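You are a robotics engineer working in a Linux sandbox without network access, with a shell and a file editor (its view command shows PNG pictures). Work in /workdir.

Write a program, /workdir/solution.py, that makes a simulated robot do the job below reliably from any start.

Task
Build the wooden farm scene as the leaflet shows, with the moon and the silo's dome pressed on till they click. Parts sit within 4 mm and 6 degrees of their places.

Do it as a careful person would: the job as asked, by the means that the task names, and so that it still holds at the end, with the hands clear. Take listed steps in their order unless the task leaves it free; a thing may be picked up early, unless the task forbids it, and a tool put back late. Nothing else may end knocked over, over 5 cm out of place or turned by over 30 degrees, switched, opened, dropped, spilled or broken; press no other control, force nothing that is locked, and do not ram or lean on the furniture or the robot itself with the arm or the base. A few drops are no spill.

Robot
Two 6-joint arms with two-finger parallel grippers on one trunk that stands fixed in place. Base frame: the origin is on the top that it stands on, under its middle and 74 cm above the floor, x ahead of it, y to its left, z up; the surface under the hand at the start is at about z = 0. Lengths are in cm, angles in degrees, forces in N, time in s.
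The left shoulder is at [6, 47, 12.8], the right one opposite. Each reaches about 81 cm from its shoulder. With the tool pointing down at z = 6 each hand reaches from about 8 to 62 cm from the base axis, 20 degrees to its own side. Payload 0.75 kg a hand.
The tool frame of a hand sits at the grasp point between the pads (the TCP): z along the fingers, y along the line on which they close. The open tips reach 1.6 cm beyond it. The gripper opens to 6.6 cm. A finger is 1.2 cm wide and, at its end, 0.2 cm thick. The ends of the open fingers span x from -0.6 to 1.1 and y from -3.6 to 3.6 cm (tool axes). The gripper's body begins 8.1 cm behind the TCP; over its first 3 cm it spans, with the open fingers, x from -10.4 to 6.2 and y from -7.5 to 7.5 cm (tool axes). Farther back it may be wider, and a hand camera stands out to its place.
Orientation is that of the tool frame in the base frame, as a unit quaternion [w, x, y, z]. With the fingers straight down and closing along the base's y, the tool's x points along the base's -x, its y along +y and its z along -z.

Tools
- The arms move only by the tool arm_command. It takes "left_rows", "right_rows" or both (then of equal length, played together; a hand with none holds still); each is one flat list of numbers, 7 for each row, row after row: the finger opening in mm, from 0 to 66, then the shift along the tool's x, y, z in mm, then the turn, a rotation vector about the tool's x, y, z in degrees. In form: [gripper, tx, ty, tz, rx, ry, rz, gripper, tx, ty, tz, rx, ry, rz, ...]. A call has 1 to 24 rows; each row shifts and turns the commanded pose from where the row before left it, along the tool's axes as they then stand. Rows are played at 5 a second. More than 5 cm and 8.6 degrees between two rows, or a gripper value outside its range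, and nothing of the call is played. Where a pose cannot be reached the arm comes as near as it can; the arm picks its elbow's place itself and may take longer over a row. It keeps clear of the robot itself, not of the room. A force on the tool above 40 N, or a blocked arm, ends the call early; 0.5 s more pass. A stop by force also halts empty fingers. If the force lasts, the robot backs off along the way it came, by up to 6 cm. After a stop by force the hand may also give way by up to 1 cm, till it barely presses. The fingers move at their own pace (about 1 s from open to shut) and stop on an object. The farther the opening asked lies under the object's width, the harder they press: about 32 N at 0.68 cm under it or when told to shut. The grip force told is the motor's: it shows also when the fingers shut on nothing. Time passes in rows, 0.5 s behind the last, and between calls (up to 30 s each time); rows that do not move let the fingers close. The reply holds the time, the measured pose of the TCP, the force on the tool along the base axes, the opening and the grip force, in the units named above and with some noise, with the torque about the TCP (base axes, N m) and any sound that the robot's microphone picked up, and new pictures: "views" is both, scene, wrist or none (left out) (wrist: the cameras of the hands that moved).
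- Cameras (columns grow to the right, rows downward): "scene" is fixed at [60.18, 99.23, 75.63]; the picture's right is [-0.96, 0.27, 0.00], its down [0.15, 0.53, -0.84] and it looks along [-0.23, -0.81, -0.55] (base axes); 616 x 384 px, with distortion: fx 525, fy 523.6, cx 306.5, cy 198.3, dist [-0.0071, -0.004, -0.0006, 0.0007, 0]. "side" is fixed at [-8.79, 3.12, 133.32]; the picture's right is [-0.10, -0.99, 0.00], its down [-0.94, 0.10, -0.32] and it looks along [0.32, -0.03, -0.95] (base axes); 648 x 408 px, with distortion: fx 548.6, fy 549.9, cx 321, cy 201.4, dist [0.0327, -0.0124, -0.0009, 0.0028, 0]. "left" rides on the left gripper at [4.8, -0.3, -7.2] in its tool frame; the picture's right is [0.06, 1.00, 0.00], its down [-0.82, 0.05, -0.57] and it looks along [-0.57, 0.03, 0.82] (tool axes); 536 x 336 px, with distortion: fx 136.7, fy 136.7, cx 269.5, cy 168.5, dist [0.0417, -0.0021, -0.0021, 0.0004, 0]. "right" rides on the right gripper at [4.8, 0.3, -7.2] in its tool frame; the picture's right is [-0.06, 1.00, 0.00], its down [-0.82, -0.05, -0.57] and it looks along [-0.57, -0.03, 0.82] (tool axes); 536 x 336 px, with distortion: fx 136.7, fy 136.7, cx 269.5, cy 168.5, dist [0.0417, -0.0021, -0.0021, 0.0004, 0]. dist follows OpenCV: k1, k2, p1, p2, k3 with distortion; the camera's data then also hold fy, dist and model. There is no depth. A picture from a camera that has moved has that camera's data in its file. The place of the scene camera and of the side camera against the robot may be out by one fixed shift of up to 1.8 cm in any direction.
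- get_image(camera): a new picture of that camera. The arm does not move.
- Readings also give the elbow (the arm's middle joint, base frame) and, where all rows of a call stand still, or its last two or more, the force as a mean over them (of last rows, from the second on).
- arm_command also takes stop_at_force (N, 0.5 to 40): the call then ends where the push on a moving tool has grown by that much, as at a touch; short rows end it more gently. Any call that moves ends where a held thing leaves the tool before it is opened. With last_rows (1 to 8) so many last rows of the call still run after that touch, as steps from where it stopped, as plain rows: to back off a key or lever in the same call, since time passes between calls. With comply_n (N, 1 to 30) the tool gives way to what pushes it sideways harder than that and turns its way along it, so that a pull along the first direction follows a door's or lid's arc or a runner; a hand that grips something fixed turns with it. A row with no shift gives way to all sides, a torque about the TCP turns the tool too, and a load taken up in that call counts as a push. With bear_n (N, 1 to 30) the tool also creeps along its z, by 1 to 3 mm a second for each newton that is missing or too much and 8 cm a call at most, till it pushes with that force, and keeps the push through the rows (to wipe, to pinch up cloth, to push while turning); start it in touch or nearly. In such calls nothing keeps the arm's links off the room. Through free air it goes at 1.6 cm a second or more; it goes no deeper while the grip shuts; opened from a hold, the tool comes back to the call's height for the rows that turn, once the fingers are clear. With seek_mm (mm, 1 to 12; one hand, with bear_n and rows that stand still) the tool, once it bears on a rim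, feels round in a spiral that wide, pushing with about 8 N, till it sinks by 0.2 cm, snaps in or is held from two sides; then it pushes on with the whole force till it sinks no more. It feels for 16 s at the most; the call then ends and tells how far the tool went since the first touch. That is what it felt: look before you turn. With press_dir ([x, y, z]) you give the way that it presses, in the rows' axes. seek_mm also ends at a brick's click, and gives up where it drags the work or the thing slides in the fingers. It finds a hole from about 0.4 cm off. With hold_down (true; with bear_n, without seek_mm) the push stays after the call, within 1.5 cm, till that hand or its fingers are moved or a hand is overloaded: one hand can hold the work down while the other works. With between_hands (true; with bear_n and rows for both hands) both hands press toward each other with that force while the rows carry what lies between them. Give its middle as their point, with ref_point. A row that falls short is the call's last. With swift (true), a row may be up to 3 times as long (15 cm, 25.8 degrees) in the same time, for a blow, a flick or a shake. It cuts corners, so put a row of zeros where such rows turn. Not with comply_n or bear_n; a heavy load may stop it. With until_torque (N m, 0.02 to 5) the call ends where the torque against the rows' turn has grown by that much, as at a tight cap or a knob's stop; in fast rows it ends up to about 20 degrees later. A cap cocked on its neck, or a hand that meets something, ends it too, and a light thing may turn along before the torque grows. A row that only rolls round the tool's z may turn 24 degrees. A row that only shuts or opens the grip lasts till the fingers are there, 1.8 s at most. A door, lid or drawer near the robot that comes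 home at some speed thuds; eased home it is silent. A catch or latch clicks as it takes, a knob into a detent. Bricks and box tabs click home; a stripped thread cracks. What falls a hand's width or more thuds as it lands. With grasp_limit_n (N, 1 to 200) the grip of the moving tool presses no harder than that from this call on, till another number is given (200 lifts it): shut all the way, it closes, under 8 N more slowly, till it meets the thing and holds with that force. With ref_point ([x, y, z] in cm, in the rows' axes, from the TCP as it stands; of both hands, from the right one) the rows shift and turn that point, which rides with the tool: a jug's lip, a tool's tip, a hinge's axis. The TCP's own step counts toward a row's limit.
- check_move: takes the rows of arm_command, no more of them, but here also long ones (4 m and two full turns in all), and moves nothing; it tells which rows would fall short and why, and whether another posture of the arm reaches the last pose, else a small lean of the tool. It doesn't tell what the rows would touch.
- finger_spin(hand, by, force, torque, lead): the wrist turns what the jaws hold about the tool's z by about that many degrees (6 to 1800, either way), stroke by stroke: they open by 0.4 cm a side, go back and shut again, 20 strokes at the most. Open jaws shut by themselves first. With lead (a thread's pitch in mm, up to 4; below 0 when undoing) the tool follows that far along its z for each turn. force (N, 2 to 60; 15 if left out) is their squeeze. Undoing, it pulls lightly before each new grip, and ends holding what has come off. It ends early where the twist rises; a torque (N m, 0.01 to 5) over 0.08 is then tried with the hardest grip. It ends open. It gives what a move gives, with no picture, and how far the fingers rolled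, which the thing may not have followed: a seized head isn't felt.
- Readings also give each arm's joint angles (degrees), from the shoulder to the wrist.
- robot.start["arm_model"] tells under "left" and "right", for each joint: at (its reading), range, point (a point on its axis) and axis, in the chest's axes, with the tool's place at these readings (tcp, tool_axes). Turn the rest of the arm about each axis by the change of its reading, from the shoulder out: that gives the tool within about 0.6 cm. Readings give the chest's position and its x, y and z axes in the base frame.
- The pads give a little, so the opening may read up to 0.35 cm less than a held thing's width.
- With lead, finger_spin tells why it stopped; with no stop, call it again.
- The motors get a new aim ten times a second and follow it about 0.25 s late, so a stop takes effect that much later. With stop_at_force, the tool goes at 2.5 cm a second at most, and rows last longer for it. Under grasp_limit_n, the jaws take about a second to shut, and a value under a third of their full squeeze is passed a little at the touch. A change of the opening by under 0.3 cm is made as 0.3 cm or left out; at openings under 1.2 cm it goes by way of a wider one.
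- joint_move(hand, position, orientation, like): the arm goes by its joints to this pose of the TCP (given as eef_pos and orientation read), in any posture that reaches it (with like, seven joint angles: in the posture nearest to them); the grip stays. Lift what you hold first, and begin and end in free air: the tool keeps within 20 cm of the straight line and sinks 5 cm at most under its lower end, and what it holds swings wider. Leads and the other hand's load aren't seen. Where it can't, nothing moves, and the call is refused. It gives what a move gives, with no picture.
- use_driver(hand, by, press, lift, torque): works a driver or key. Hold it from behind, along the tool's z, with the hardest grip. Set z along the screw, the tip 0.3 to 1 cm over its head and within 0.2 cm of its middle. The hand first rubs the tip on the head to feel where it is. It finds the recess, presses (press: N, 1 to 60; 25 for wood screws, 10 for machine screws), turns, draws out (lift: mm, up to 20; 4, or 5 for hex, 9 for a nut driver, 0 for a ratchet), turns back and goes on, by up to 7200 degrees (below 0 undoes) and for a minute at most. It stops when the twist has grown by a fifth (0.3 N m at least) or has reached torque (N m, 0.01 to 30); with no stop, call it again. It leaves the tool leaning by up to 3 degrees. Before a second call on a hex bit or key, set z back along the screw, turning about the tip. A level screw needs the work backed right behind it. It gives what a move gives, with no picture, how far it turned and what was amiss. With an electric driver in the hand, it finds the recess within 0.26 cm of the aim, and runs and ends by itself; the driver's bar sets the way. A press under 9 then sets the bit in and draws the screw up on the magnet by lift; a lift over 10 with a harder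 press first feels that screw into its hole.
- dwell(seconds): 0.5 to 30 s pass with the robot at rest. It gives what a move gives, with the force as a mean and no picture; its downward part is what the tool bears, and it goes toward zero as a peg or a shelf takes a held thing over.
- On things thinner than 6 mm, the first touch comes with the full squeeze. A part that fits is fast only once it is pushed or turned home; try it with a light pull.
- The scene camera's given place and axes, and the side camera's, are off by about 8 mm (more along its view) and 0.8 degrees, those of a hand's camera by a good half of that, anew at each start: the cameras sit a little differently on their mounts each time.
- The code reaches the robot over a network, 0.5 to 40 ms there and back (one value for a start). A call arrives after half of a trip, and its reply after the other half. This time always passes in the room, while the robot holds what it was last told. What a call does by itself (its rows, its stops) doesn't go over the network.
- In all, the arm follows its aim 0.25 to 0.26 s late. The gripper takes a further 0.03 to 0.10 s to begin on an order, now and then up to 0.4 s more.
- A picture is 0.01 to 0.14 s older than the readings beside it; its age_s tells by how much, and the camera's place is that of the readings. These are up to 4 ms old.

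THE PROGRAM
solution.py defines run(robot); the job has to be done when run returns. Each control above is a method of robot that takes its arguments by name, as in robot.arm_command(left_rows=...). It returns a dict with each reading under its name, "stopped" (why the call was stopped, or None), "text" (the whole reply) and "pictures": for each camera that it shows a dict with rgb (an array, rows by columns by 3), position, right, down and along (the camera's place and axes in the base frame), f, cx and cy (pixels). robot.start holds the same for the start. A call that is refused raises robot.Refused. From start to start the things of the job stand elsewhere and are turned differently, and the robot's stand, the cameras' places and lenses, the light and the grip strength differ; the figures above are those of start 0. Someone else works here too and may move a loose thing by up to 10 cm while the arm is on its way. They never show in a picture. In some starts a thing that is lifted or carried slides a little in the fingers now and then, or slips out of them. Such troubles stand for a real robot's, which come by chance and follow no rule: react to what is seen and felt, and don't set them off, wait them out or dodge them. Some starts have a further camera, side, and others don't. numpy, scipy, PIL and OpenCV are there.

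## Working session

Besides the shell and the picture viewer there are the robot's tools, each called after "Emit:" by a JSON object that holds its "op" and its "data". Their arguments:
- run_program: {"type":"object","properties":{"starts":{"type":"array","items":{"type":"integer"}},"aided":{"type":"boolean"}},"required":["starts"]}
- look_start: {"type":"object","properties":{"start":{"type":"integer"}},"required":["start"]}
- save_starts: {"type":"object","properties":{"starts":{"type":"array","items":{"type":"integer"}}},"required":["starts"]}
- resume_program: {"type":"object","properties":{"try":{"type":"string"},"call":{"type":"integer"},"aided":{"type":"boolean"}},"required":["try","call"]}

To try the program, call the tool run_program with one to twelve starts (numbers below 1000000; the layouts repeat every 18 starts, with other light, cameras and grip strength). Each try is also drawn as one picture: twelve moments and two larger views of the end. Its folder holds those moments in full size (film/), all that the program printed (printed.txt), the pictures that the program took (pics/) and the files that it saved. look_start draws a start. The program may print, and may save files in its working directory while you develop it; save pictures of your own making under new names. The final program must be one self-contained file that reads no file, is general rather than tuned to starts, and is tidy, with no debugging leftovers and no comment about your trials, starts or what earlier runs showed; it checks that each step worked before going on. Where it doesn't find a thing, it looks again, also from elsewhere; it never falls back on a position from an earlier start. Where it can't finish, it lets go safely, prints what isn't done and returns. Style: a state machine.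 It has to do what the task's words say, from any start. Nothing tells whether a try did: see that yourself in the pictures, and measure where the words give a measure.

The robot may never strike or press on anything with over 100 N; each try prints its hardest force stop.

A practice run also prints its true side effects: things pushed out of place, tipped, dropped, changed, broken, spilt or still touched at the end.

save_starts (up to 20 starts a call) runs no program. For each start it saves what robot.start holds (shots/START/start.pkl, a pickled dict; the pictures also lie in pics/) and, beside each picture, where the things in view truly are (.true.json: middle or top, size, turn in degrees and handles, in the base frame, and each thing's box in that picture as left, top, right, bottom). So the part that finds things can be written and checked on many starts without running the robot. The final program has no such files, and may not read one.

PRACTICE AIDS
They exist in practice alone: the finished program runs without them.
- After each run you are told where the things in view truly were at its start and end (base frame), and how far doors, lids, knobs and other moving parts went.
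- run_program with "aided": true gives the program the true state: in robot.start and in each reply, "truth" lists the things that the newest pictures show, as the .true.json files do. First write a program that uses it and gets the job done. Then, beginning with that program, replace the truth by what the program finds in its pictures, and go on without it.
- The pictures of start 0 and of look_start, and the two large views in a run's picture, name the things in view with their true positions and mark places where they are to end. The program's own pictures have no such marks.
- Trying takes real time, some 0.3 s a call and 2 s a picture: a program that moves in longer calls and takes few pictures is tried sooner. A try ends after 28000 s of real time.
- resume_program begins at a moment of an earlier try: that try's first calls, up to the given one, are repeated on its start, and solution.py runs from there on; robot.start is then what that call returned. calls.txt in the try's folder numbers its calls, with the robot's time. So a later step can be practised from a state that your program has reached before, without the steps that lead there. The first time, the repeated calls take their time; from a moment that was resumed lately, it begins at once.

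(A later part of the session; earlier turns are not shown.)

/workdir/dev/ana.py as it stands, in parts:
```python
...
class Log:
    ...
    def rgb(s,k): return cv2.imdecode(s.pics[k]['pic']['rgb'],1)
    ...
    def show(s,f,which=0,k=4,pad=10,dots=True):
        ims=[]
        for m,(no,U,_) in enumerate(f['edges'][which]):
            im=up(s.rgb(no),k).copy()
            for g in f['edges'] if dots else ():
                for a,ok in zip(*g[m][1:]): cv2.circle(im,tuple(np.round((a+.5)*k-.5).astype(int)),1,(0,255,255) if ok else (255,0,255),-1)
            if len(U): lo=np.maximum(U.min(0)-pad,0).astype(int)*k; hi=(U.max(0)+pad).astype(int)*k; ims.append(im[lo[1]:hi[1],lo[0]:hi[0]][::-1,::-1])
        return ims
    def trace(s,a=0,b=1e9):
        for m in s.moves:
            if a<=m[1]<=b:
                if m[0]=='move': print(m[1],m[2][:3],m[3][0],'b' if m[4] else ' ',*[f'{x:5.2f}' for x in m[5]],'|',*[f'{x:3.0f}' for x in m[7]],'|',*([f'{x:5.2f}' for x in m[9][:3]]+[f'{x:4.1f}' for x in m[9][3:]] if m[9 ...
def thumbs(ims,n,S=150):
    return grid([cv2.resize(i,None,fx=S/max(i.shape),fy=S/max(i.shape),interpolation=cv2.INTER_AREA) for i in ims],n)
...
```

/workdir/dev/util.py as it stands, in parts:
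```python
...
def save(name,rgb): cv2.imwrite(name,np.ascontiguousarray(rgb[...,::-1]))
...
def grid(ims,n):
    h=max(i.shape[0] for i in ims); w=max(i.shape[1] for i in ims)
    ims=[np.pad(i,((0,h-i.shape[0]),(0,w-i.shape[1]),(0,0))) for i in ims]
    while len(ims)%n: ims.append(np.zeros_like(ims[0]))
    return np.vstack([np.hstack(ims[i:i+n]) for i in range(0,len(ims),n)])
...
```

```bash
cd /workdir/dev && cat H.py; cat src/b_kit.py
```

```text
# dev harness
import pickle, time, sys, traceback, base64
np.set_printoptions(suppress=True, linewidth=220, precision=2)
DEGS=np.array([1,1,1,DEG,DEG,DEG]); OUT=None; JOB=None; PICS=[]; FITS=[]; MOVES=[]; CALLS=[0]; TRUTH=[]
def note(*a):
    print(*[f'{x:.2f}' if isinstance(x,(float,np.floating)) else x for x in a],file=OUT or sys.stdout,flush=True)
class Spy:
    def __init__(s,r): s.r=r; s.start=r.start; s.Refused=r.Refused; s.last=None
    def __getattr__(s,n):
        def f(**k):
            if globals().get('WEAK') and n=='arm_command' and JOB.state is State.SQUEEZE: k['grasp_limit_n']=200 if list(k.values())[0][0] else WEAK
            CALLS[0]+=1; r=getattr(s.r,n)(**k); s.last=r
            odd=[l for l in r['text'].split('\n') if l.strip() and not l.startswith(('time_s','left_','right_','chest','picture','left joints','right joints'))] if n!='get_image' else []
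            if odd: MOVES.append(('text',CALLS[0],odd))
            if r.get('stopped'): note('STOPPED',CALLS[0],r['stopped'])
            return r
        return f
def snapshot(j):
    s=j.scene; nm=lambda p:p and p.name
    return dict(calls=CALLS[0],state=j.state.name,part=nm(j.part),held=nm(s.held),bodies={k:getattr(s,k).pose for k in('plinth','rack','mat','leaflet','bag')},
      parts={n:{k:v for k,v in vars(p).items() if k in('pose','seated','clicked','faced')} for n,p in s.parts.items()},
      arms={a.hand:{k:(nm(v) if k=='load' else v and vars(v) if k=='grasp' else v) for k,v in vars(a).items()} for a in j.arms})
def restore(j,d):
    j.calibrated=True; s=j.scene; P=s.parts; CALLS[0]=d['calls']; j.state=State[d['state']]; j.part=P.get(d['part']); s.held=P.get(d['held']); s.unseen=s.unseen[:1] if d['state']=='SURVEY' else []
    for k,v in d['bodies'].items(): getattr(s,k).pose=v
    for n,v in d['parts'].items(): vars(P[n]).update(v)
    for a in j.arms: vars(a).update(d['arms'][a.hand]); a.load=P.get(a.load); a.grasp=Grasp(a.grasp['tool'],a.grasp['pinch']) if isinstance(a.grasp,dict) else None
_fit=fit
def fit(views,guesses,*a,**k):
    r=_fit(views,guesses,*a,**k)
    if sys._getframe(1).f_code.co_name not in('search','attempt','best_fit'): keep(guesses)
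    return r
_best_fit=best_fit
def best_fit(*a,**k):
    g=_best_fit(*a,**k); keep([g]); return g
def keep(guesses):
        FITS.append(dict(calls=CALLS[0],by=sys._getframe(2).f_code.co_name,part=JOB and JOB.part and JOB.part.name,poses=[g.pose for g in guesses],
          edges=[[(getattr(e.view,'no',-1),np.float32(e.at+e.across*(e.miss-e.left)[:,None]),(e.weight>.3)&(abs(e.left)<.8)) for e in g.edges] for g in guesses]))
def make(robot,resume=None,cls=None):
    global JOB,OUT
    OUT=open('notes.txt','w'); spy=Spy(robot)
    if resume:
        d=pickle.loads(base64.b64decode(resume)); spy.start=d['start']; spy.joint_move=lambda **k:None
    j=JOB=(cls or Job)(spy); rig=j.rig; spy.__dict__.pop('joint_move',None)
    if resume: restore(j,d)
    view,follow=rig.view,rig.follow
    def v(arm,picture=None,**k):
        if picture is None:
            r=spy.get_image(camera=arm.hand); picture=r['pictures'][arm.hand]; TRUTH.append((CALLS[0],r.get('truth')))
        w=view(arm,picture,**k); w.no=len(PICS)
        PICS.append(dict(calls=CALLS[0],hand=arm.hand,pic={**picture,'rgb':cv2.imencode('.jpg',picture['rgb'],[cv2.IMWRITE_JPEG_QUALITY,98,cv2.IMWRITE_JPEG_SAMPLING_FACTOR,cv2.IMWRITE_JPEG_SAMPLING_FACTOR_444])[1]},snap=snapshot(j))); return w
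    def f(arm,path,blind=False,*a,**k):
        try: follow(arm,path,blind,*a,**k)
        finally:
            p=arm.load; MOVES.append(('move',CALLS[0],j.state.name,arm.hand,blind,arm.lag,arm.q-arm.meant,arm.force,arm.width,gap(inv(p.goal)@p.pose,np.eye(4))/DEGS if p is not None and hasattr(p,'seat') else None,arm.aim,arm.motors,arm.drag,arm.q,p is not None))
    rig.view,rig.follow=v,f
    return j
def drive(j,until=lambda j:False,then=None):
    snaps=[]; st={k:v for k,v in j.rig.robot.start.items() if k not in('truth','arm_model','text')}; st['pictures']={h:{k:v for k,v in st['pictures'][h].items() if k!='rgb'} for h in HANDS}
    try:
        while True:
            snaps.append({**snapshot(j),'start':st})
            if j.state is State.DONE or until(j): break
            if j.state is State.GIVE_UP and j.part and not any(a.load for a in j.arms) and j.part.name!='sky':
                note('SKIP',j.part.name)
                for p in j.parts.values():
                    if p is j.part or p.carrier is j.part: p.seated=True; p.pose=shift(z=-50) if p.pose is None else p.pose; p.carrier=Body(None,p.carrier.pose if p.carrier.pose is not None else np.eye(4)); p.carrier.carrier=p; p.clicked=True
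                j.state=State.CHOOSE
            if j.state in(State.CARRY,State.HAND_OVER) and j.part.name in globals().get('DROP',()):
                DROP.remove(j.part.name); a=j.take.arm; rs=np.random.default_rng(CALLS[0]); note('NB DROP',j.part.name)
                j.rig.steer(a,shift(-rs.random(),-4*rs.random()*np.sign(a.tool[1,3]),1)@a.tool); j.rig.grip(a,a.width+2); j.rig.steer(a,shift(z=3)@a.tool@shift(z=-3)); j.rig.grip(a,0); j.setbacks[j.part]+=1; j.state=State.RECOVER
            note(f'== {j.state.name} {j.part and j.part.name} call {CALLS[0]} cpu {time.process_time():.0f}'); j.step()
        if then: then(j)
    except Exception: note(traceback.format_exc()[-900:])
    finally:
        for k in range(0,len(PICS),150): pickle.dump(PICS[k:k+150],open(f'log{k:04d}.pkl','wb'))
        pickle.dump(dict(fits=FITS,moves=MOVES,snaps=snaps,truth=TRUTH),open('log.pkl','wb'))


class Body:
    play = 0.1, 0.1, 0.1, 0.5, 0.5, 3

    def __init__(self, shape, place=None):
        self.shape, self.pose = shape, place

    @property
    def centre(self):
        return apply(self.pose, self.shape.centre)


# ---------------------------------------------------------------- the kit
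# In a part's own axes x runs to the right, y to the back and z up from its lowest point.

MAT, DECK, BOARD, TAB, HOLE = 0.6, 3.2, 0.6, 1.2, 1.33
SLOTS = {"sky": (0, 7.8, 12), "wide hill": (0, 5.3, 9.6), "green hill": (-5.5, 3.2, 6), "ploughed hill": (5.5, 3.2, 4.8),
         "cow": (0, -7.2, 2.2), "left fence": (-7.5, -7.6, 3.6), "right fence": (7.5, -7.6, 3.6)}
RACK = {"sky": (0, 7.5), "wide hill": (0, 0), "green hill": (-6.5, -6.5), "ploughed hill": (6.5, -6.5),
        "cow": (0, -19.5), "left fence": (-6, -13), "right fence": (5, -13)}
HOLES = {"tall fir": (10, 0.6), "left fir": (-10, -4.6), "right fir": (10, -4.6), "autumn tree": (1.2, -3.6)}
PEGS = {"barn": (-6.2, -0.8), "house": (5.2, -1.4), "silo": (-1.2, 0.5)}
CLICKING = "moon", "dome"
# Spots on the doors and windows, spots on the wall beside them, and how the tones of the two differ.
FRONTS = {"house": ([(x, -1.6, z) for x in (-1.15, 1.15) for z in (1.25, 2.85)] + [(0, -1.6, 1)],
                    [(x, -1.6, 2.05) for x in (-1.15, 1.15)] + [(x, -1.6, 3.65) for x in (-1.15, 0, 1.15)] + [(0, -1.6, 2.85)],
                    (-1.0, 0.15, 0)),
          "barn": ([(x, -1.8, 1.42 + slope * x) for x in np.linspace(-1, 1, 7) for slope in (-1.06, 1.06)],
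                   [(x, -1.8, z) for x in (-1.9, 1.9) for z in (0.7, 1.5, 2.3, 3.1)], (0.15, -0.4, 0))}
# The fingers can hold the plinth between its back edge and the slot of either small hill.
PLINTH_GRIPS, PLINTH_SPAN = [shift(x, 6.36, -0.8) for x in (-4.5, 5.2)], 5.67
MOON_PEG = shift(3.5, -BOARD / 2, 12.25) @ turn(EX, 90)


def front(depth):
    return shift(y=-depth / 2) @ turn(EX, 90)


def plinth_shape():
    """The plinth, with its origin in the middle of its top."""
    shape, top = Shape().box(24, 18.4, MAT - DECK, 0, "wood", top="grass"), np.eye(4)
    for x, y, length in SLOTS.values():
        shape.paint(rectangle(x, y, length + 0.06, BOARD + 0.06), top, "hole", "grass")
    for x, y in HOLES.values():
        shape.paint(circle(x, y, 0.43, 12), top, "hole", "grass")
    shape.paint(rectangle(*PEGS["barn"], 5, 3.6), top, "red", "grass").box(1, 1, 0, 1.1, "wood", PEGS["barn"])
    shape.paint(rectangle(*PEGS["house"], 4.2, 3.2), top, "white", "grass").box(1, 1, 0, 1.1, "wood", PEGS["house"])
    shape.paint(circle(*PEGS["silo"], 1.3), top, "grey", "grass")
    shape.lathe([(0.4, 0), (0.4, 0.95), (0.3, 1.1)], "wood", shift(*PEGS["silo"]), 12)
    return shape.paint([(-6.62, -2.65), (-5.99, -4.88), (-3.55, -6.83), (-3.31, -9.2), (-2.08, -9.2), (-2.4, -6.22),
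                        (-4.94, -4.19), (-5.37, -2.65)], top, "sand", "grass").done()


def rack_shape():
    """The holders on the mat, with the origin on the table under the wide hill's."""
    shape = Shape()
    for name, at in RACK.items():
        shape.box(SLOTS[name][2] + 1.3, 2, MAT, MAT + TAB, "wood", at)
    for at in ((47, 6), (53, 6), (59, 6), (63.5, -0.5)):
        shape.box(2.4, 2.4, MAT, MAT + TAB, "wood", at)
    return shape.done()


def table_things():
    """The mat, and the room to leave for the leaflet, the walls and the kit's bag, in the rack's axes."""
    mat = Shape().box(80, 34, -2, MAT, "mat", (27, -6.6))
    leaflet = Shape().loft([[(x, 13, 0), (x, 30, 0), (x, 28.6, 27)] for x in (1, 53)], "white")
    leaflet.box(10, 120, 0, 80, "white", (97, -20)).box(150, 10, 0, 80, "white", (25, 38))
    leaflet.box(30, 70, 0, 7, "white", (-50, 0)).box(30, 24, 0, 30, "white", (-60, 22))
    bag = Shape().loft([[(*p, z) for p in circle(81, y, r, 10)] for y, r, z in ((-1.5, 11, 0), (-1, 9.5, 4), (1, 5.5, 13))], "grey")
    return mat.done(5), leaflet.done(20), bag.done(20)


def fixtures():
    """The table, the mast and the room that the robot keeps free round the arms' feet, in the base frame."""
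    shapes = [Shape().box(110, 170, -5, 0, "table", (35, 0)), Shape().lathe([(6, 0), (6, 70)], "black", sides=8)]
    half = [(11.1, -5.5), (11.1, 5.5), (6, 10.6), (-6, 10.6)]
    for side in (-47, 47):
        shapes.append(Shape().loft([[(k * x, k * y, z) for k in (1, -1) for x, y in half] for z in (0, 9.4)], "black", shift(6, side)))
    return [(shape.done(50), np.eye(4)) for shape in shapes]


def board_shape(name, colour, width, top, pieces=1):
    shape = Shape().slab(rectangle(0, TAB / 2, SLOTS[name][2], TAB), BOARD, colour)
    cuts = np.linspace(-width / 2, width / 2, pieces + 1)
    for left, right in zip(cuts, cuts[1:]):
        crest = [(x, top(x)) for x in np.linspace(right, left, 12 // pieces + 2)]
        shape.slab([(left, TAB), (right, TAB)] + crest, BOARD, colour)
    return shape


def fence_shape():
    shape = Shape().slab(rectangle(0, TAB / 2, 3.6, TAB), BOARD, "white")
    for x in np.linspace(-2.4, 2.4, 5):
        shape.slab([(x - 0.6, TAB), (x + 0.6, TAB), (x + 0.6, 3.3), (x, 4), (x - 0.6, 3.3)], BOARD, "white")
    return shape


def cow_shape():
    shape = Shape().slab([(-1.36, TAB), (1.77, TAB), (1.77, 3.65), (1.59, 4.13), (-0.93, 4.13), (-1.48, 3.17)], BOARD, "black")
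    shape.slab([(-1.48, 3.17), (-0.93, 4.13), (-1.42, 4.7), (-2.25, 4.33), (-2.5, 3.72)], BOARD, "black")
    for spot in ((-0.62, 2.98, 0.43), (0.68, 3.25, 0.54)):
        shape.paint(circle(*spot, 12), front(BOARD), "white", "black")
    shape.paint(rectangle(0.1, 1.3, 1.9, 2.2), front(BOARD + 0.05), "moss", "black")
    return shape.slab(rectangle(0, TAB / 2, 2.2, TAB), BOARD, "black")


def socket(shape, colour, square):
    """Adds the hole under a part."""
    return shape.paint(rectangle(0, 0, 1.06, 1.06) if square else circle(0, 0, 0.42, 12), turn(EX, 180), "black", colour)


def building_shape(width, depth, height, colour):
    return socket(Shape().box(width, depth, 0, height, colour).box(1, 1, height, height + 0.8, "wood"), colour, True)


def tree_shape(crown, colour):
    return Shape().lathe([(0.33, 0), (0.4, 0.1), (0.4, crown[0][1])], "bark", sides=12).lathe(crown, colour, sides=16)


def fir_shape(height, colour):
    upper = zip((1.14, 1.07, 0.95, 0.83, 0.6, 0.35, 0.06), np.linspace(3.3, height, 7))
    return tree_shape([(0.6, 2), (0.8, 2.3), (1.08, 2.7), *upper], colour)


def ball(radius, middle, lowest):
    return [(radius * np.cos(a), middle + radius * np.sin(a)) for a in np.arange(lowest, 90, 14) * DEG]


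class Part(Body):
    """A piece of the kit.

    seat is its place on the piece that carries it, which it reaches along its own -z over depth.
    It is the same after 1/turns of a full turn, and looks much the same after each of its flips.
    pinches are (point, axis, width) for the fingers. If it swivels, it can turn every way between them.
    """

    def __init__(self, name, shape, carrier, seat, depth, turns, pinches):
        super().__init__(shape.done())
        self.name, self.carrier, self.seat, self.depth, self.pinches = name, carrier, seat, depth, pinches
        self.turns = np.array([turn(EZ, 360 * k / turns) for k in range(turns)])
        self.round, self.swivels = turns > 4, name == "autumn tree"
        number = np.argmax([np.prod(solid.high - solid.low) for solid in shape.solids])
        self.bulk = Solid(shape.corners) if name in SLOTS else shape.solids[number]
        self.colour = next(colour for _, _, colour, owner in shape.faces if owner == number)
        flips = 4 if name == "barn" else 2 if name in (*PEGS, "moon") else 1
        self.flips = [shift(*self.bulk.centre) @ turn(EX, 360 * k / flips) @ shift(*-self.bulk.centre) for k in range(flips)]
        self.seated = self.clicked = self.doubtful = False
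        self.last_seen, self.false_leads = None, []
        if name in SLOTS or name in HOLES:
            self.play = 0.15, 0.15, 0.1, 3, 3 if name in HOLES else 0.3, 1

    @property
    def goal(self):
        under = self.carrier
        return (under.goal if isinstance(under, Part) and not under.seated else under.pose) @ self.seat

    @property
    def misfit(self):
        """By how many cm and degrees the part is off its place."""
        off = inv(self.goal) @ self.pose
        turned = tilt_of(off) if self.round else min(norm(rotvec(off @ T)) for T in self.turns) / DEG
        return norm(apply(off, self.shape.centre) - self.shape.centre), turned

    @property
    def perched(self):
        """Whether this is the dome, sitting on its peg and ready to be pressed."""
        x, y, z = apply(inv(self.goal) @ self.pose, self.shape.centre) - self.shape.centre
        return self.name == "dome" and np.hypot(x, y) < 0.35 and z < 0.6

    @property
    def twist(self):
        """By how many degrees the play of a roof, added to that of its building, has turned it on the plinth."""
        return abs(wrap(yaw_of(self.pose) - yaw_of(self.carrier.carrier.pose), 180)) if "roof" in self.name else 0

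    @property
    def sits_right(self):
        away, askew = self.misfit
        if self.name in CLICKING:
            return self.clicked and away < 0.8
        return away < 0.4 and (inv(self.goal) @ self.pose)[2, 3] < 0.3 and askew < 5.5 and self.twist < 4


def kit(plinth):
    """The parts in the order of the leaflet."""
    parts = {}

    def add(name, shape, seat, depth, turns, pinches, on=None):
        parts[name] = Part(name, shape, parts[on] if on else plinth, seat, depth, turns, pinches)

    def flat(name, shape, spots, edgewise=(), turns=1):
        add(name, shape, shift(*SLOTS[name][:2], -TAB), TAB, turns, [*edgewise, *(((x, 0, z), EY, BOARD) for x, z in spots)])

    def across(width, depth, *heights):
        return [((0, 0, z), axis, size) for z in heights for axis, size in ((EX, width), (EY, depth))]

    def tree(name, shape, height, width):
        add(name, shape, shift(*HOLES[name], -HOLE), HOLE, 24, [((0, 0, height), EY, width)])

    sky = board_shape("sky", "navy", 21, lambda x: 15.5 - 2.2 * (x / 10.5) ** 2)
    flat("sky", sky.lathe([(0.4, 0), (0.4, 0.7)], "wood", MOON_PEG, 12), [(0, 13.8), (-2, 13.7), (-4, 13.5), (8.5, 12.5)])
    add("moon", socket(Shape().lathe([(1.7, 0), (1.7, 1.1), (1.64, 1.22)], "cream"), "cream", False), MOON_PEG, 0.7, 24,
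        [((0, 0, z), EY, 3.4) for z in (0.65, 0.85)], "sky")
    flat("wide hill", board_shape("wide hill", "lime", 21, lambda x: 8.5 - 0.9 * np.sin(x / 4), 4),
         [(-9.3, 7.9), (-8.7, 7.6), (-9.1, 6.8), (9.2, 6.8), (-1, 7.4)])
    flat("ploughed hill", board_shape("ploughed hill", "soil", 10, lambda x: 5.5 - 2.8 * ((x - 5) / 10) ** 2),
         [(4.2, 4.7), (3.9, 4.4), (4, 3.7), (0.5, 3.7), (-2, 2.8)], [((1.2, 0, 2.6), EZ, 5.2)])
    flat("green hill", board_shape("green hill", "pine", 10, lambda x: 6.1 - 3.2 * ((x + 5) / 10) ** 2),
         [(-4.2, 5.3), (-3.9, 5), (-4, 4.2), (-0.5, 4.2), (2.5, 2.9)], [((-1.2, 0, 2.87), EZ, 5.75)])
    add("house", building_shape(4.2, 3.2, 4, "white"), shift(*PEGS["house"]), 1.1, 1, across(4.2, 3.2, 2.6))
    add("silo", socket(Shape().lathe([(1.3, 0), (1.3, 6)], "grey").lathe([(0.4, 6), (0.4, 6.7)], "wood", sides=12), "grey", False),
        shift(*PEGS["silo"]), 1.1, 24, [((0, 0, 4.6), EY, 2.6)])
    add("barn", building_shape(5, 3.6, 3.6, "red"), shift(*PEGS["barn"]), 1.1, 1, across(5, 3.6, 2.3))
    add("house roof", Shape().slab([(-2.4, 0), (2.4, 0), (2.4, 0.9), (0, 2.9), (-2.4, 0.9)], 3.6, "slate"),
        shift(z=4), 0.8, 2, [((0, 0, 1.3), EY, 3.6)], "house")
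    add("dome", Shape().lathe([(1.45, 0)] + ball(1.45, 0.85, 0), "teal"), shift(z=6), 0.7, 24,
        [((0, 0, 0.7), EY, 2.9)], "silo")
    gambrel = [(-2.8, 0), (2.8, 0), (2.8, 0.9), (1.75, 2.25), (0, 2.9), (-1.75, 2.25), (-2.8, 0.9)]
    add("barn roof", Shape().slab(gambrel, 4, "maroon"), shift(z=3.6), 0.8, 2, [((0, 0, 1.4), EY, 4)], "barn")
    tree("tall fir", fir_shape(8.8, "pine"), 3.4, 2.25)
    tree("left fir", fir_shape(6.8, "fir"), 3.3, 2.25)
    tree("right fir", fir_shape(6.8, "fir"), 3.3, 2.25)
    tree("autumn tree", tree_shape(ball(1.4, 4, -70), "orange"), 4, 2.8)
    flat("cow", cow_shape(), [(0.1, 2.9), (-1.8, 3.95)], [((0.18, 0, 1.9), EX, 3.2)])
    for name in ("left fence", "right fence"):
        flat(name, fence_shape(), [(0, 2.6), (2.3, 2.6)], [((x, 0, 2.6), EZ, 2.8) for x in (-2.4, 2.4)] + [((0, 0, 2.2), EX, 6)], 2)
    return parts
```

```bash
cd /workdir/dev && sed -n 290,428p src/h_job.py
```

```text
        if not self.way or self.setbacks[part] > PATIENCE:
            raise Setback(f"no hand can bring the {part.name} to its place")
        self.take, self.put = self.way.take, self.way.put
        note("plan", self.take.arm.hand, self.put.arm.hand, self.way.aside, self.way.cost, self.put.grasp.pinch[0])
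        return self.onward if self.scene.held else State.PICK

    @property
    def onward(self):
        return State.HAND_OVER if self.way.between else State.SET_DOWN if self.way.aside else State.CARRY

    def clamp_stance(self, arm, bodies, spots=((0, 0),)):
        """How this arm can get its fingers round the sky and one of these spots of the moon, clear of these bodies."""
        sky = self.parts["sky"]
        station = Station([sky.pose], Obstacles(self.scene.things(sky, self.parts["moon"]) + bodies), 0 * EZ)
        found = carries([arm], grasps(sky, [(apply(MOON_PEG, (*spot, 1)), EY, 4.2) for spot in spots]), [station])
        return found[0][1][0] if found else None

    def seize(self, stance):
        """Closes the fingers on the part, after a last look from just before it."""
        part, rig, arm, grasp = self.part, self.rig, stance.arm, stance.grasp
        rig.grip(arm, WIDEST)
        if not rig.travel(arm, arm.solve(part.pose @ grasp.tool @ shift(z=-STAND_OFF))):
            raise Setback(f"there is no way to the {part.name}")
        rig.steer(arm, part.pose @ grasp.tool @ shift(z=-STAND_OFF))
        for view in self.views if arm is not self.viewer else ():
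            view.slack = 0.3, 0.3
        guess = best_fit([rig.view(arm)] + self.views, part.shape, [part.pose], (0.3, 0.3, 0.1, 1, 1, 3), self.scene.things(part))
        note("again", guess.quality, guess.edges[0].borne_out, guess.edges[0].boldness.sum(), guess.change / DEGS)
        if guess.edges[0].borne_out < 0.3 * guess.edges[0].boldness.sum():
            raise Setback(f"the {part.name} is not where it was")
        tool = guess.pose @ grasp.tool
        rig.grip(arm, stance.opening)
        for back in (3.5, 2.2, 1.2, 0.5, 0):
            rig.steer(arm, tool @ shift(z=-back))
        rig.grip(arm, 0)
        note("grip", arm.width, gap(inv(tool) @ arm.tool, np.eye(4)) / DEGS)
        if abs(arm.width - grasp.width + 0.1) > 0.4:
            raise Setback(f"the fingers did not close on the {part.name}")
        arm.load, arm.grasp, arm.hold = part, grasp, squared(inv(arm.tool) @ guess.pose, inv(grasp.tool))
        self.scene.held, part.doubtful = part, False

    def let_go(self, arm, opening, tool=None):
        """Opens the hand and backs it out from this pose, or else from where it is."""
        self.rig.relax(arm)
        tool = arm.tool if tool is None else tool
        self.rig.grip(arm, opening)
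        arm.load = None
        for back in (0, 0.5, 1.5, 3, STAND_OFF):
            if arm.reaches(tool @ shift(z=-back)):
                self.rig.steer(arm, tool @ shift(z=-back))

    def lift(self, arm, way):
        tool = arm.frames(arm.meant)[-1]
        for share in (0.12, 0.3, 0.5, 1):
            self.rig.steer(arm, shift(*way * share) @ tool, blind=True)

    def pick(self):
        arm = self.take.arm
        self.rig.park(self.rig.other(arm))
        self.part.pose = self.taken_from = self.take.place
        self.seize(self.take)
        self.lift(arm, LIFT)
        return self.onward

    def set_down(self):
        part, rig, arm = self.part, self.rig, self.put.arm
        tool = self.put.place @ inv(arm.hold)
        if not rig.travel(arm, arm.solve(shift(*LIFT) @ tool)):
            raise Setback(f"there is no way to a free spot for the {part.name}")
        for height in (2, 1, 0.5):
            rig.steer(arm, shift(z=height) @ tool)
        for height in np.arange(0.2, -1.3, -0.2):
            rig.steer(arm, shift(z=height) @ tool, blind=True)
            note("down", arm.lag)
            if arm.lag[2] < -0.4:
                break
        self.let_go(arm, self.put.opening)
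        self.scene.held = None
        return State.CHOOSE

    def hand_over(self):
        part, rig, (giving, taking) = self.part, self.rig, self.way.between
        giver, taker, self.viewer = giving.arm, taking.arm, taking.arm
        if not rig.travel(giver, giver.solve(giving.place @ inv(giver.hold))):
            raise Setback("there is no way to the other hand")
        side = giver.tool[:3, 1] * np.sign(giver.tool[:3, 1] @ (part.centre - taker.shoulder))
        self.views = list(filter(None, [self.look_at(taker, part, unit(side + 0.5 * taking.tool[:3, 2]), 17)]))
        self.find_in_hand(giver, self.views + [rig.view(giver)])
        self.seize(taking)
        self.let_go(giver, giving.opening)
        rig.park(giver)
        return State.PLAN if self.way.aside else State.CARRY

    def over(self, height, x=0, y=0):
        """The tool's pose with the held part this far above its seat."""
        return self.part.goal @ shift(x, y, height) @ self.spin @ inv(self.put.arm.hold)

    def carry(self):
        part, rig, arm = self.part, self.rig, self.put.arm
        self.spin = inv(part.goal) @ self.put.place
        if not any(rig.travel(arm, arm.solve(self.over(part.depth + height))) for height in (3, 2.2, 1.5)):
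            raise Setback(f"there is no way to the place of the {part.name}")
        for height in (min(2, self.offset[2] - part.depth), 1.3):
            rig.steer(arm, self.over(part.depth + height))
        return State.CLAMP if part.name == "moon" else State.INSERT

    def observe(self, before=None):
        """Brings the free hand's camera to where it sees the held part over its seat, and from another side than before."""
        def shown(eye):
            sides = [unit((point - part.centre)[:2]) for point in (eye, before.pose[:3, 3])] if before else (EX, -EX)
            return unhidden(eye, points, screens, 0.5 if part.swivels else 0.08).mean() * min(1, 0.3 + 0.7 * norm(sides[0] - sides[1]))

        part, arm = self.part, self.put.arm
        other = self.rig.other(arm)
        side = arm.tool[:3, 1] * [1, 1, 0]
        back = self.plinth.pose[:3, 1]
        way = unit(side * np.sign(side @ (back + 0.5 * unit(part.centre - other.shoulder))) + 0.4 * back - 0.8 * EZ)
        way = apply(turn(EZ, self.elsewhere), way)
        screens = self.scene.things() + arm.bodies()
        points = part.shape.points[part.shape.points[:, 2] < (part.depth if part.swivels else np.inf)]
        points = apply(part.pose, points[::len(points) // 30])
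        home = arm.bodies(arm.solve(self.over(0), within=False))
        middle = (part.centre + part.pose[:3, 3]) / 2
        if not self.rig.face(other, middle, way, 13 + 0.6 * part.shape.radius, shown=shown, also=home, room=2) and not before:
            raise Setback(f"the {part.name} cannot be seen at its place")

    def find_in_hand(self, arm, views):
        """Measures how the part lies in this hand: as before, unless the views tell otherwise. Returns a guess to refine."""
        part, others = self.part, self.scene.things()
        roll, pitch, axes = (4, 4, np.eye(3)) if part.swivels else (0.7, 1.2, [EY])
        firm, loose = (0.12, 0.04, 0.12, roll, pitch, roll), (0.4, 0.04, 0.4, roll, 5, roll)
        guess = best_fit(views, part.shape, [arm.tool @ arm.hold], firm, others, arm.tool)
        for reach in (0.3, 0.9):
            slides = [shift(x, 0, z) for x, z in [(0, 0), *circle(0, 0, reach, 6)]]
            slides += [turn(axis, k * 20 * reach) for axis in axes for k in (-2, -1, 1, 2)]
            moved = best_fit(views, part.shape, [arm.tool @ slide @ arm.hold for slide in slides], loose, others, arm.tool)
            note("stick", guess.quality, guess.expected, moved.quality, moved.expected)
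            guess = moved if moved.quality > guess.quality + 0.05 and moved.borne_out > guess.borne_out else guess
            if guess.quality > (0.8 if part.swivels else 0.5):
```

```bash
cd /workdir/dev && cat > t1.py <<'E'
from ana import *
L=Log('041_start100')
fs=[f for f in L.fits if 410<=f['calls']<=452]
ims=[]
for f in fs:
    print(f['calls'],f['by'],f['part'],[n for n,_,_ in f['edges'][0]])
ks=[k for k,p in enumerate(L.pics) if 420<=p['calls']<=436]
print(ks)
save(grid([L.rgb(k)[::-1,::-1] for k in ks][:4],2))
E
python3 t1.py; grep -n "def save" -A4 util.py
```

```text
410 <genexpr> green hill [67, 68]
414 seize green hill [69, 67, 68]
435 find_in_hand green hill [70, 71]
435 find_in_hand green hill [70, 71]
435 find_in_hand green hill [70, 71]
442 refind_plinth green hill [72, 73]
450 find_in_hand green hill [74, 75]
450 find_in_hand green hill [74, 75]
450 find_in_hand green hill [74, 75]
450 measure green hill [74, 75]
[70, 71]
22:def save(name,rgb): cv2.imwrite(name,np.ascontiguousarray(rgb[...,::-1]))
23-def up(im,k): return cv2.resize(im,None,fx=k,fy=k,interpolation=cv2.INTER_CUBIC)
24-def grid(ims,n):
25-    h=max(i.shape[0] for i in ims); w=max(i.shape[1] for i in ims)
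26-    ims=[np.pad(i,((0,h-i.shape[0]),(0,w-i.shape[1]),(0,0))) for i in ims]Traceback (most recent call last):
  File "/workdir/dev/t1.py", line 9, in <module>
    save(grid([L.rgb(k)[::-1,::-1] for k in ks][:4],2))
    ~~~~^^^^^^^^^^^^^^^^^^^^^^^^^^^^^^^^^^^^^^^^^^^^^^^
TypeError: save() missing 1 required positional argument: 'rgb'
```

```bash
cd /workdir/dev && cat > t1.py <<'E'
from ana import *
L=Log('041_start100')
fs=[f for f in L.fits if f['calls']==435]
a=grid([L.rgb(k)[::-1,::-1] for k in (70,71)],2)
b=thumbs(L.show(fs[0]),2,S=536)
save('/tmp/a.png',grid([a,b],1))
E
python3 t1.py
```

```text
(no output)
```

View /tmp/a.png

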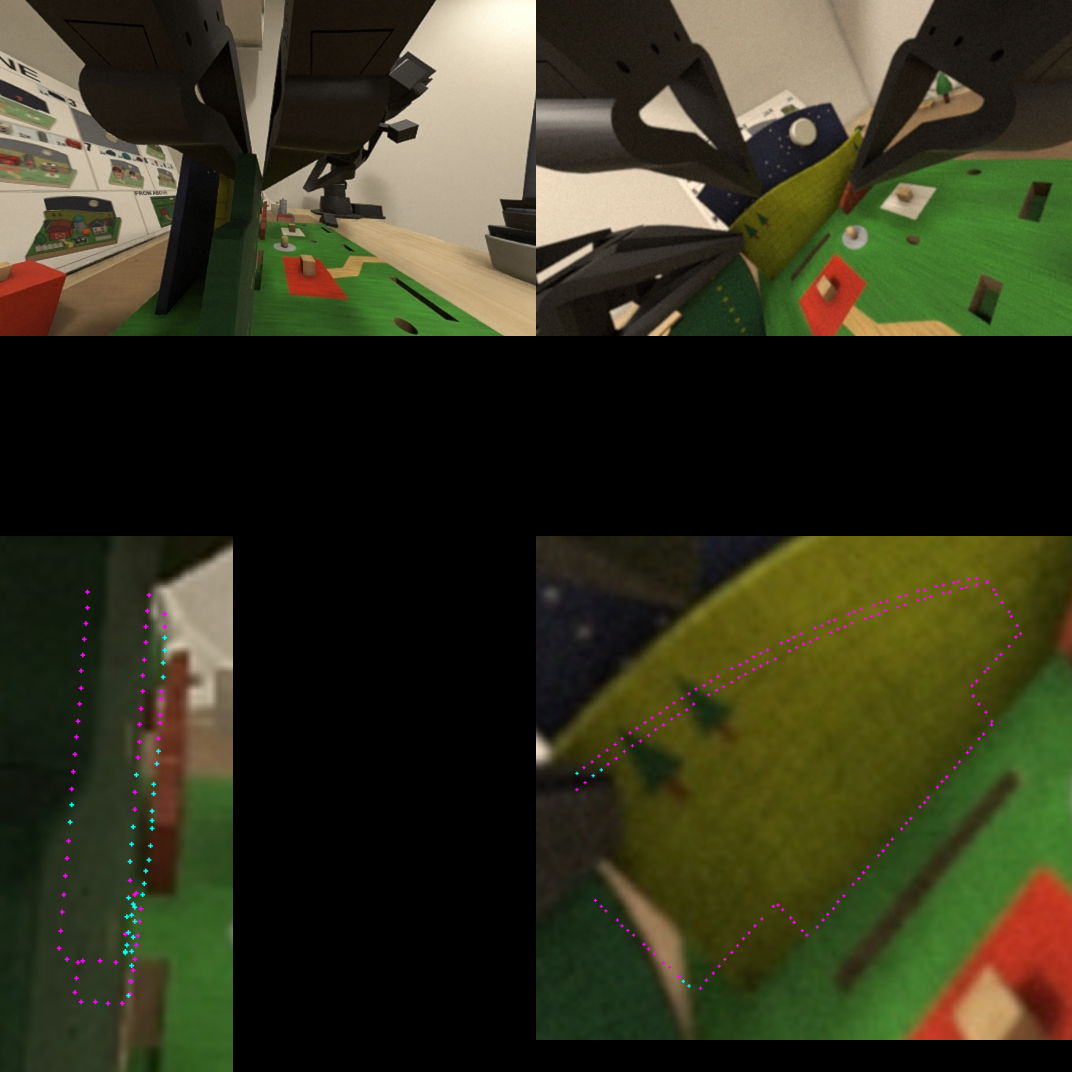

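```bash
cd /workdir/dev && cat > t1.py <<'E'
from ana import *
L=Log('041_start100')
L.trace(412,436)
for c,t in L.truth:
    if 405<=c<=660 and t:
        for x in t:
            if 'green' in str(x.get('name')): print(c,x)
for m in L.moves:
    if m[0]=='text' and 400<m[1]<440: print(m)
E
python3 t1.py | cut -c1-260 | head -70; sed -n 412,436p /workdir/runs/041_start100/calls.txt | cut -c1-200
```

```text
412 PIC l   -0.04 -0.03  0.08 |  -5  -3   1 |
413 PIC l   -0.02 -0.02 -0.02 |  -9  -3   1 |
417 PIC l    0.03 -0.04  0.05 |   1   1   2 |
418 PIC l    0.01 -0.00 -0.05 |   1   1   3 |
419 PIC l   -0.11 -0.05  0.01 |   2   3   3 |
420 PIC l    0.05 -0.02 -0.04 |   0   2   4 |
421 PIC l   -0.08  0.04  0.01 |   2   2   4 |
424 PIC l b  0.07  0.15  0.14 |   6   2  -7 | -27.86 -0.50 -0.99  0.1 -0.1  0.1
425 PIC l b  0.09  0.14  0.17 |   0  -0  -6 | -27.89 -0.50 -0.40 -0.0  0.1  0.3
426 PIC l b  0.02  0.11  0.24 |   0  -0  -6 | -27.92 -0.43  0.23 -0.0  0.1  0.2
427 PIC l b  0.11  0.17  0.23 |   0  -1  -6 | -27.85 -0.50  1.98 -0.1  0.1  0.3
428 CAR l    0.03  0.07 -0.12 |  -8   3   2 | -2.56 -0.00  4.33  0.7 -0.0  0.1
429 CAR l   -0.06 -0.07  0.05 |  -8   5   1 | -0.10  0.03  4.12 -0.2  0.3 -0.1
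430 CAR l   -0.17  0.01 -0.08 |   3  -0   3 |  0.02  0.20  3.28  0.1 -0.0  0.2
431 CAR l   -0.03  0.29 -0.43 |  -0   0   8 |  0.37  0.07  3.00  0.2 -0.8  0.2
432 INS r    0.52 -0.25  0.53 |  -2 -14  -1 |
433 INS r   -0.13  0.07  0.65 |  -5 -13  -0 |
412 616.7 s arm_command
413 617.4 s arm_command
414 617.4 s get_image
415 618.8 s arm_command
416 619.8 s arm_command
417 620.9 s arm_command
418 621.8 s arm_command
419 622.7 s arm_command
420 623.4 s arm_command
421 624.1 s arm_command
422 625.5 s arm_command
423 626.4 s arm_command
424 627.3 s arm_command
425 628.2 s arm_command
426 629.0 s arm_command
427 629.9 s arm_command
428 632.7 s arm_command
429 634.0 s arm_command
430 634.9 s arm_command
431 635.6 s arm_command
432 641.1 s arm_command
433 642.6 s arm_command
434 642.6 s get_image
435 642.6 s get_image
436 644.9 s arm_command
```

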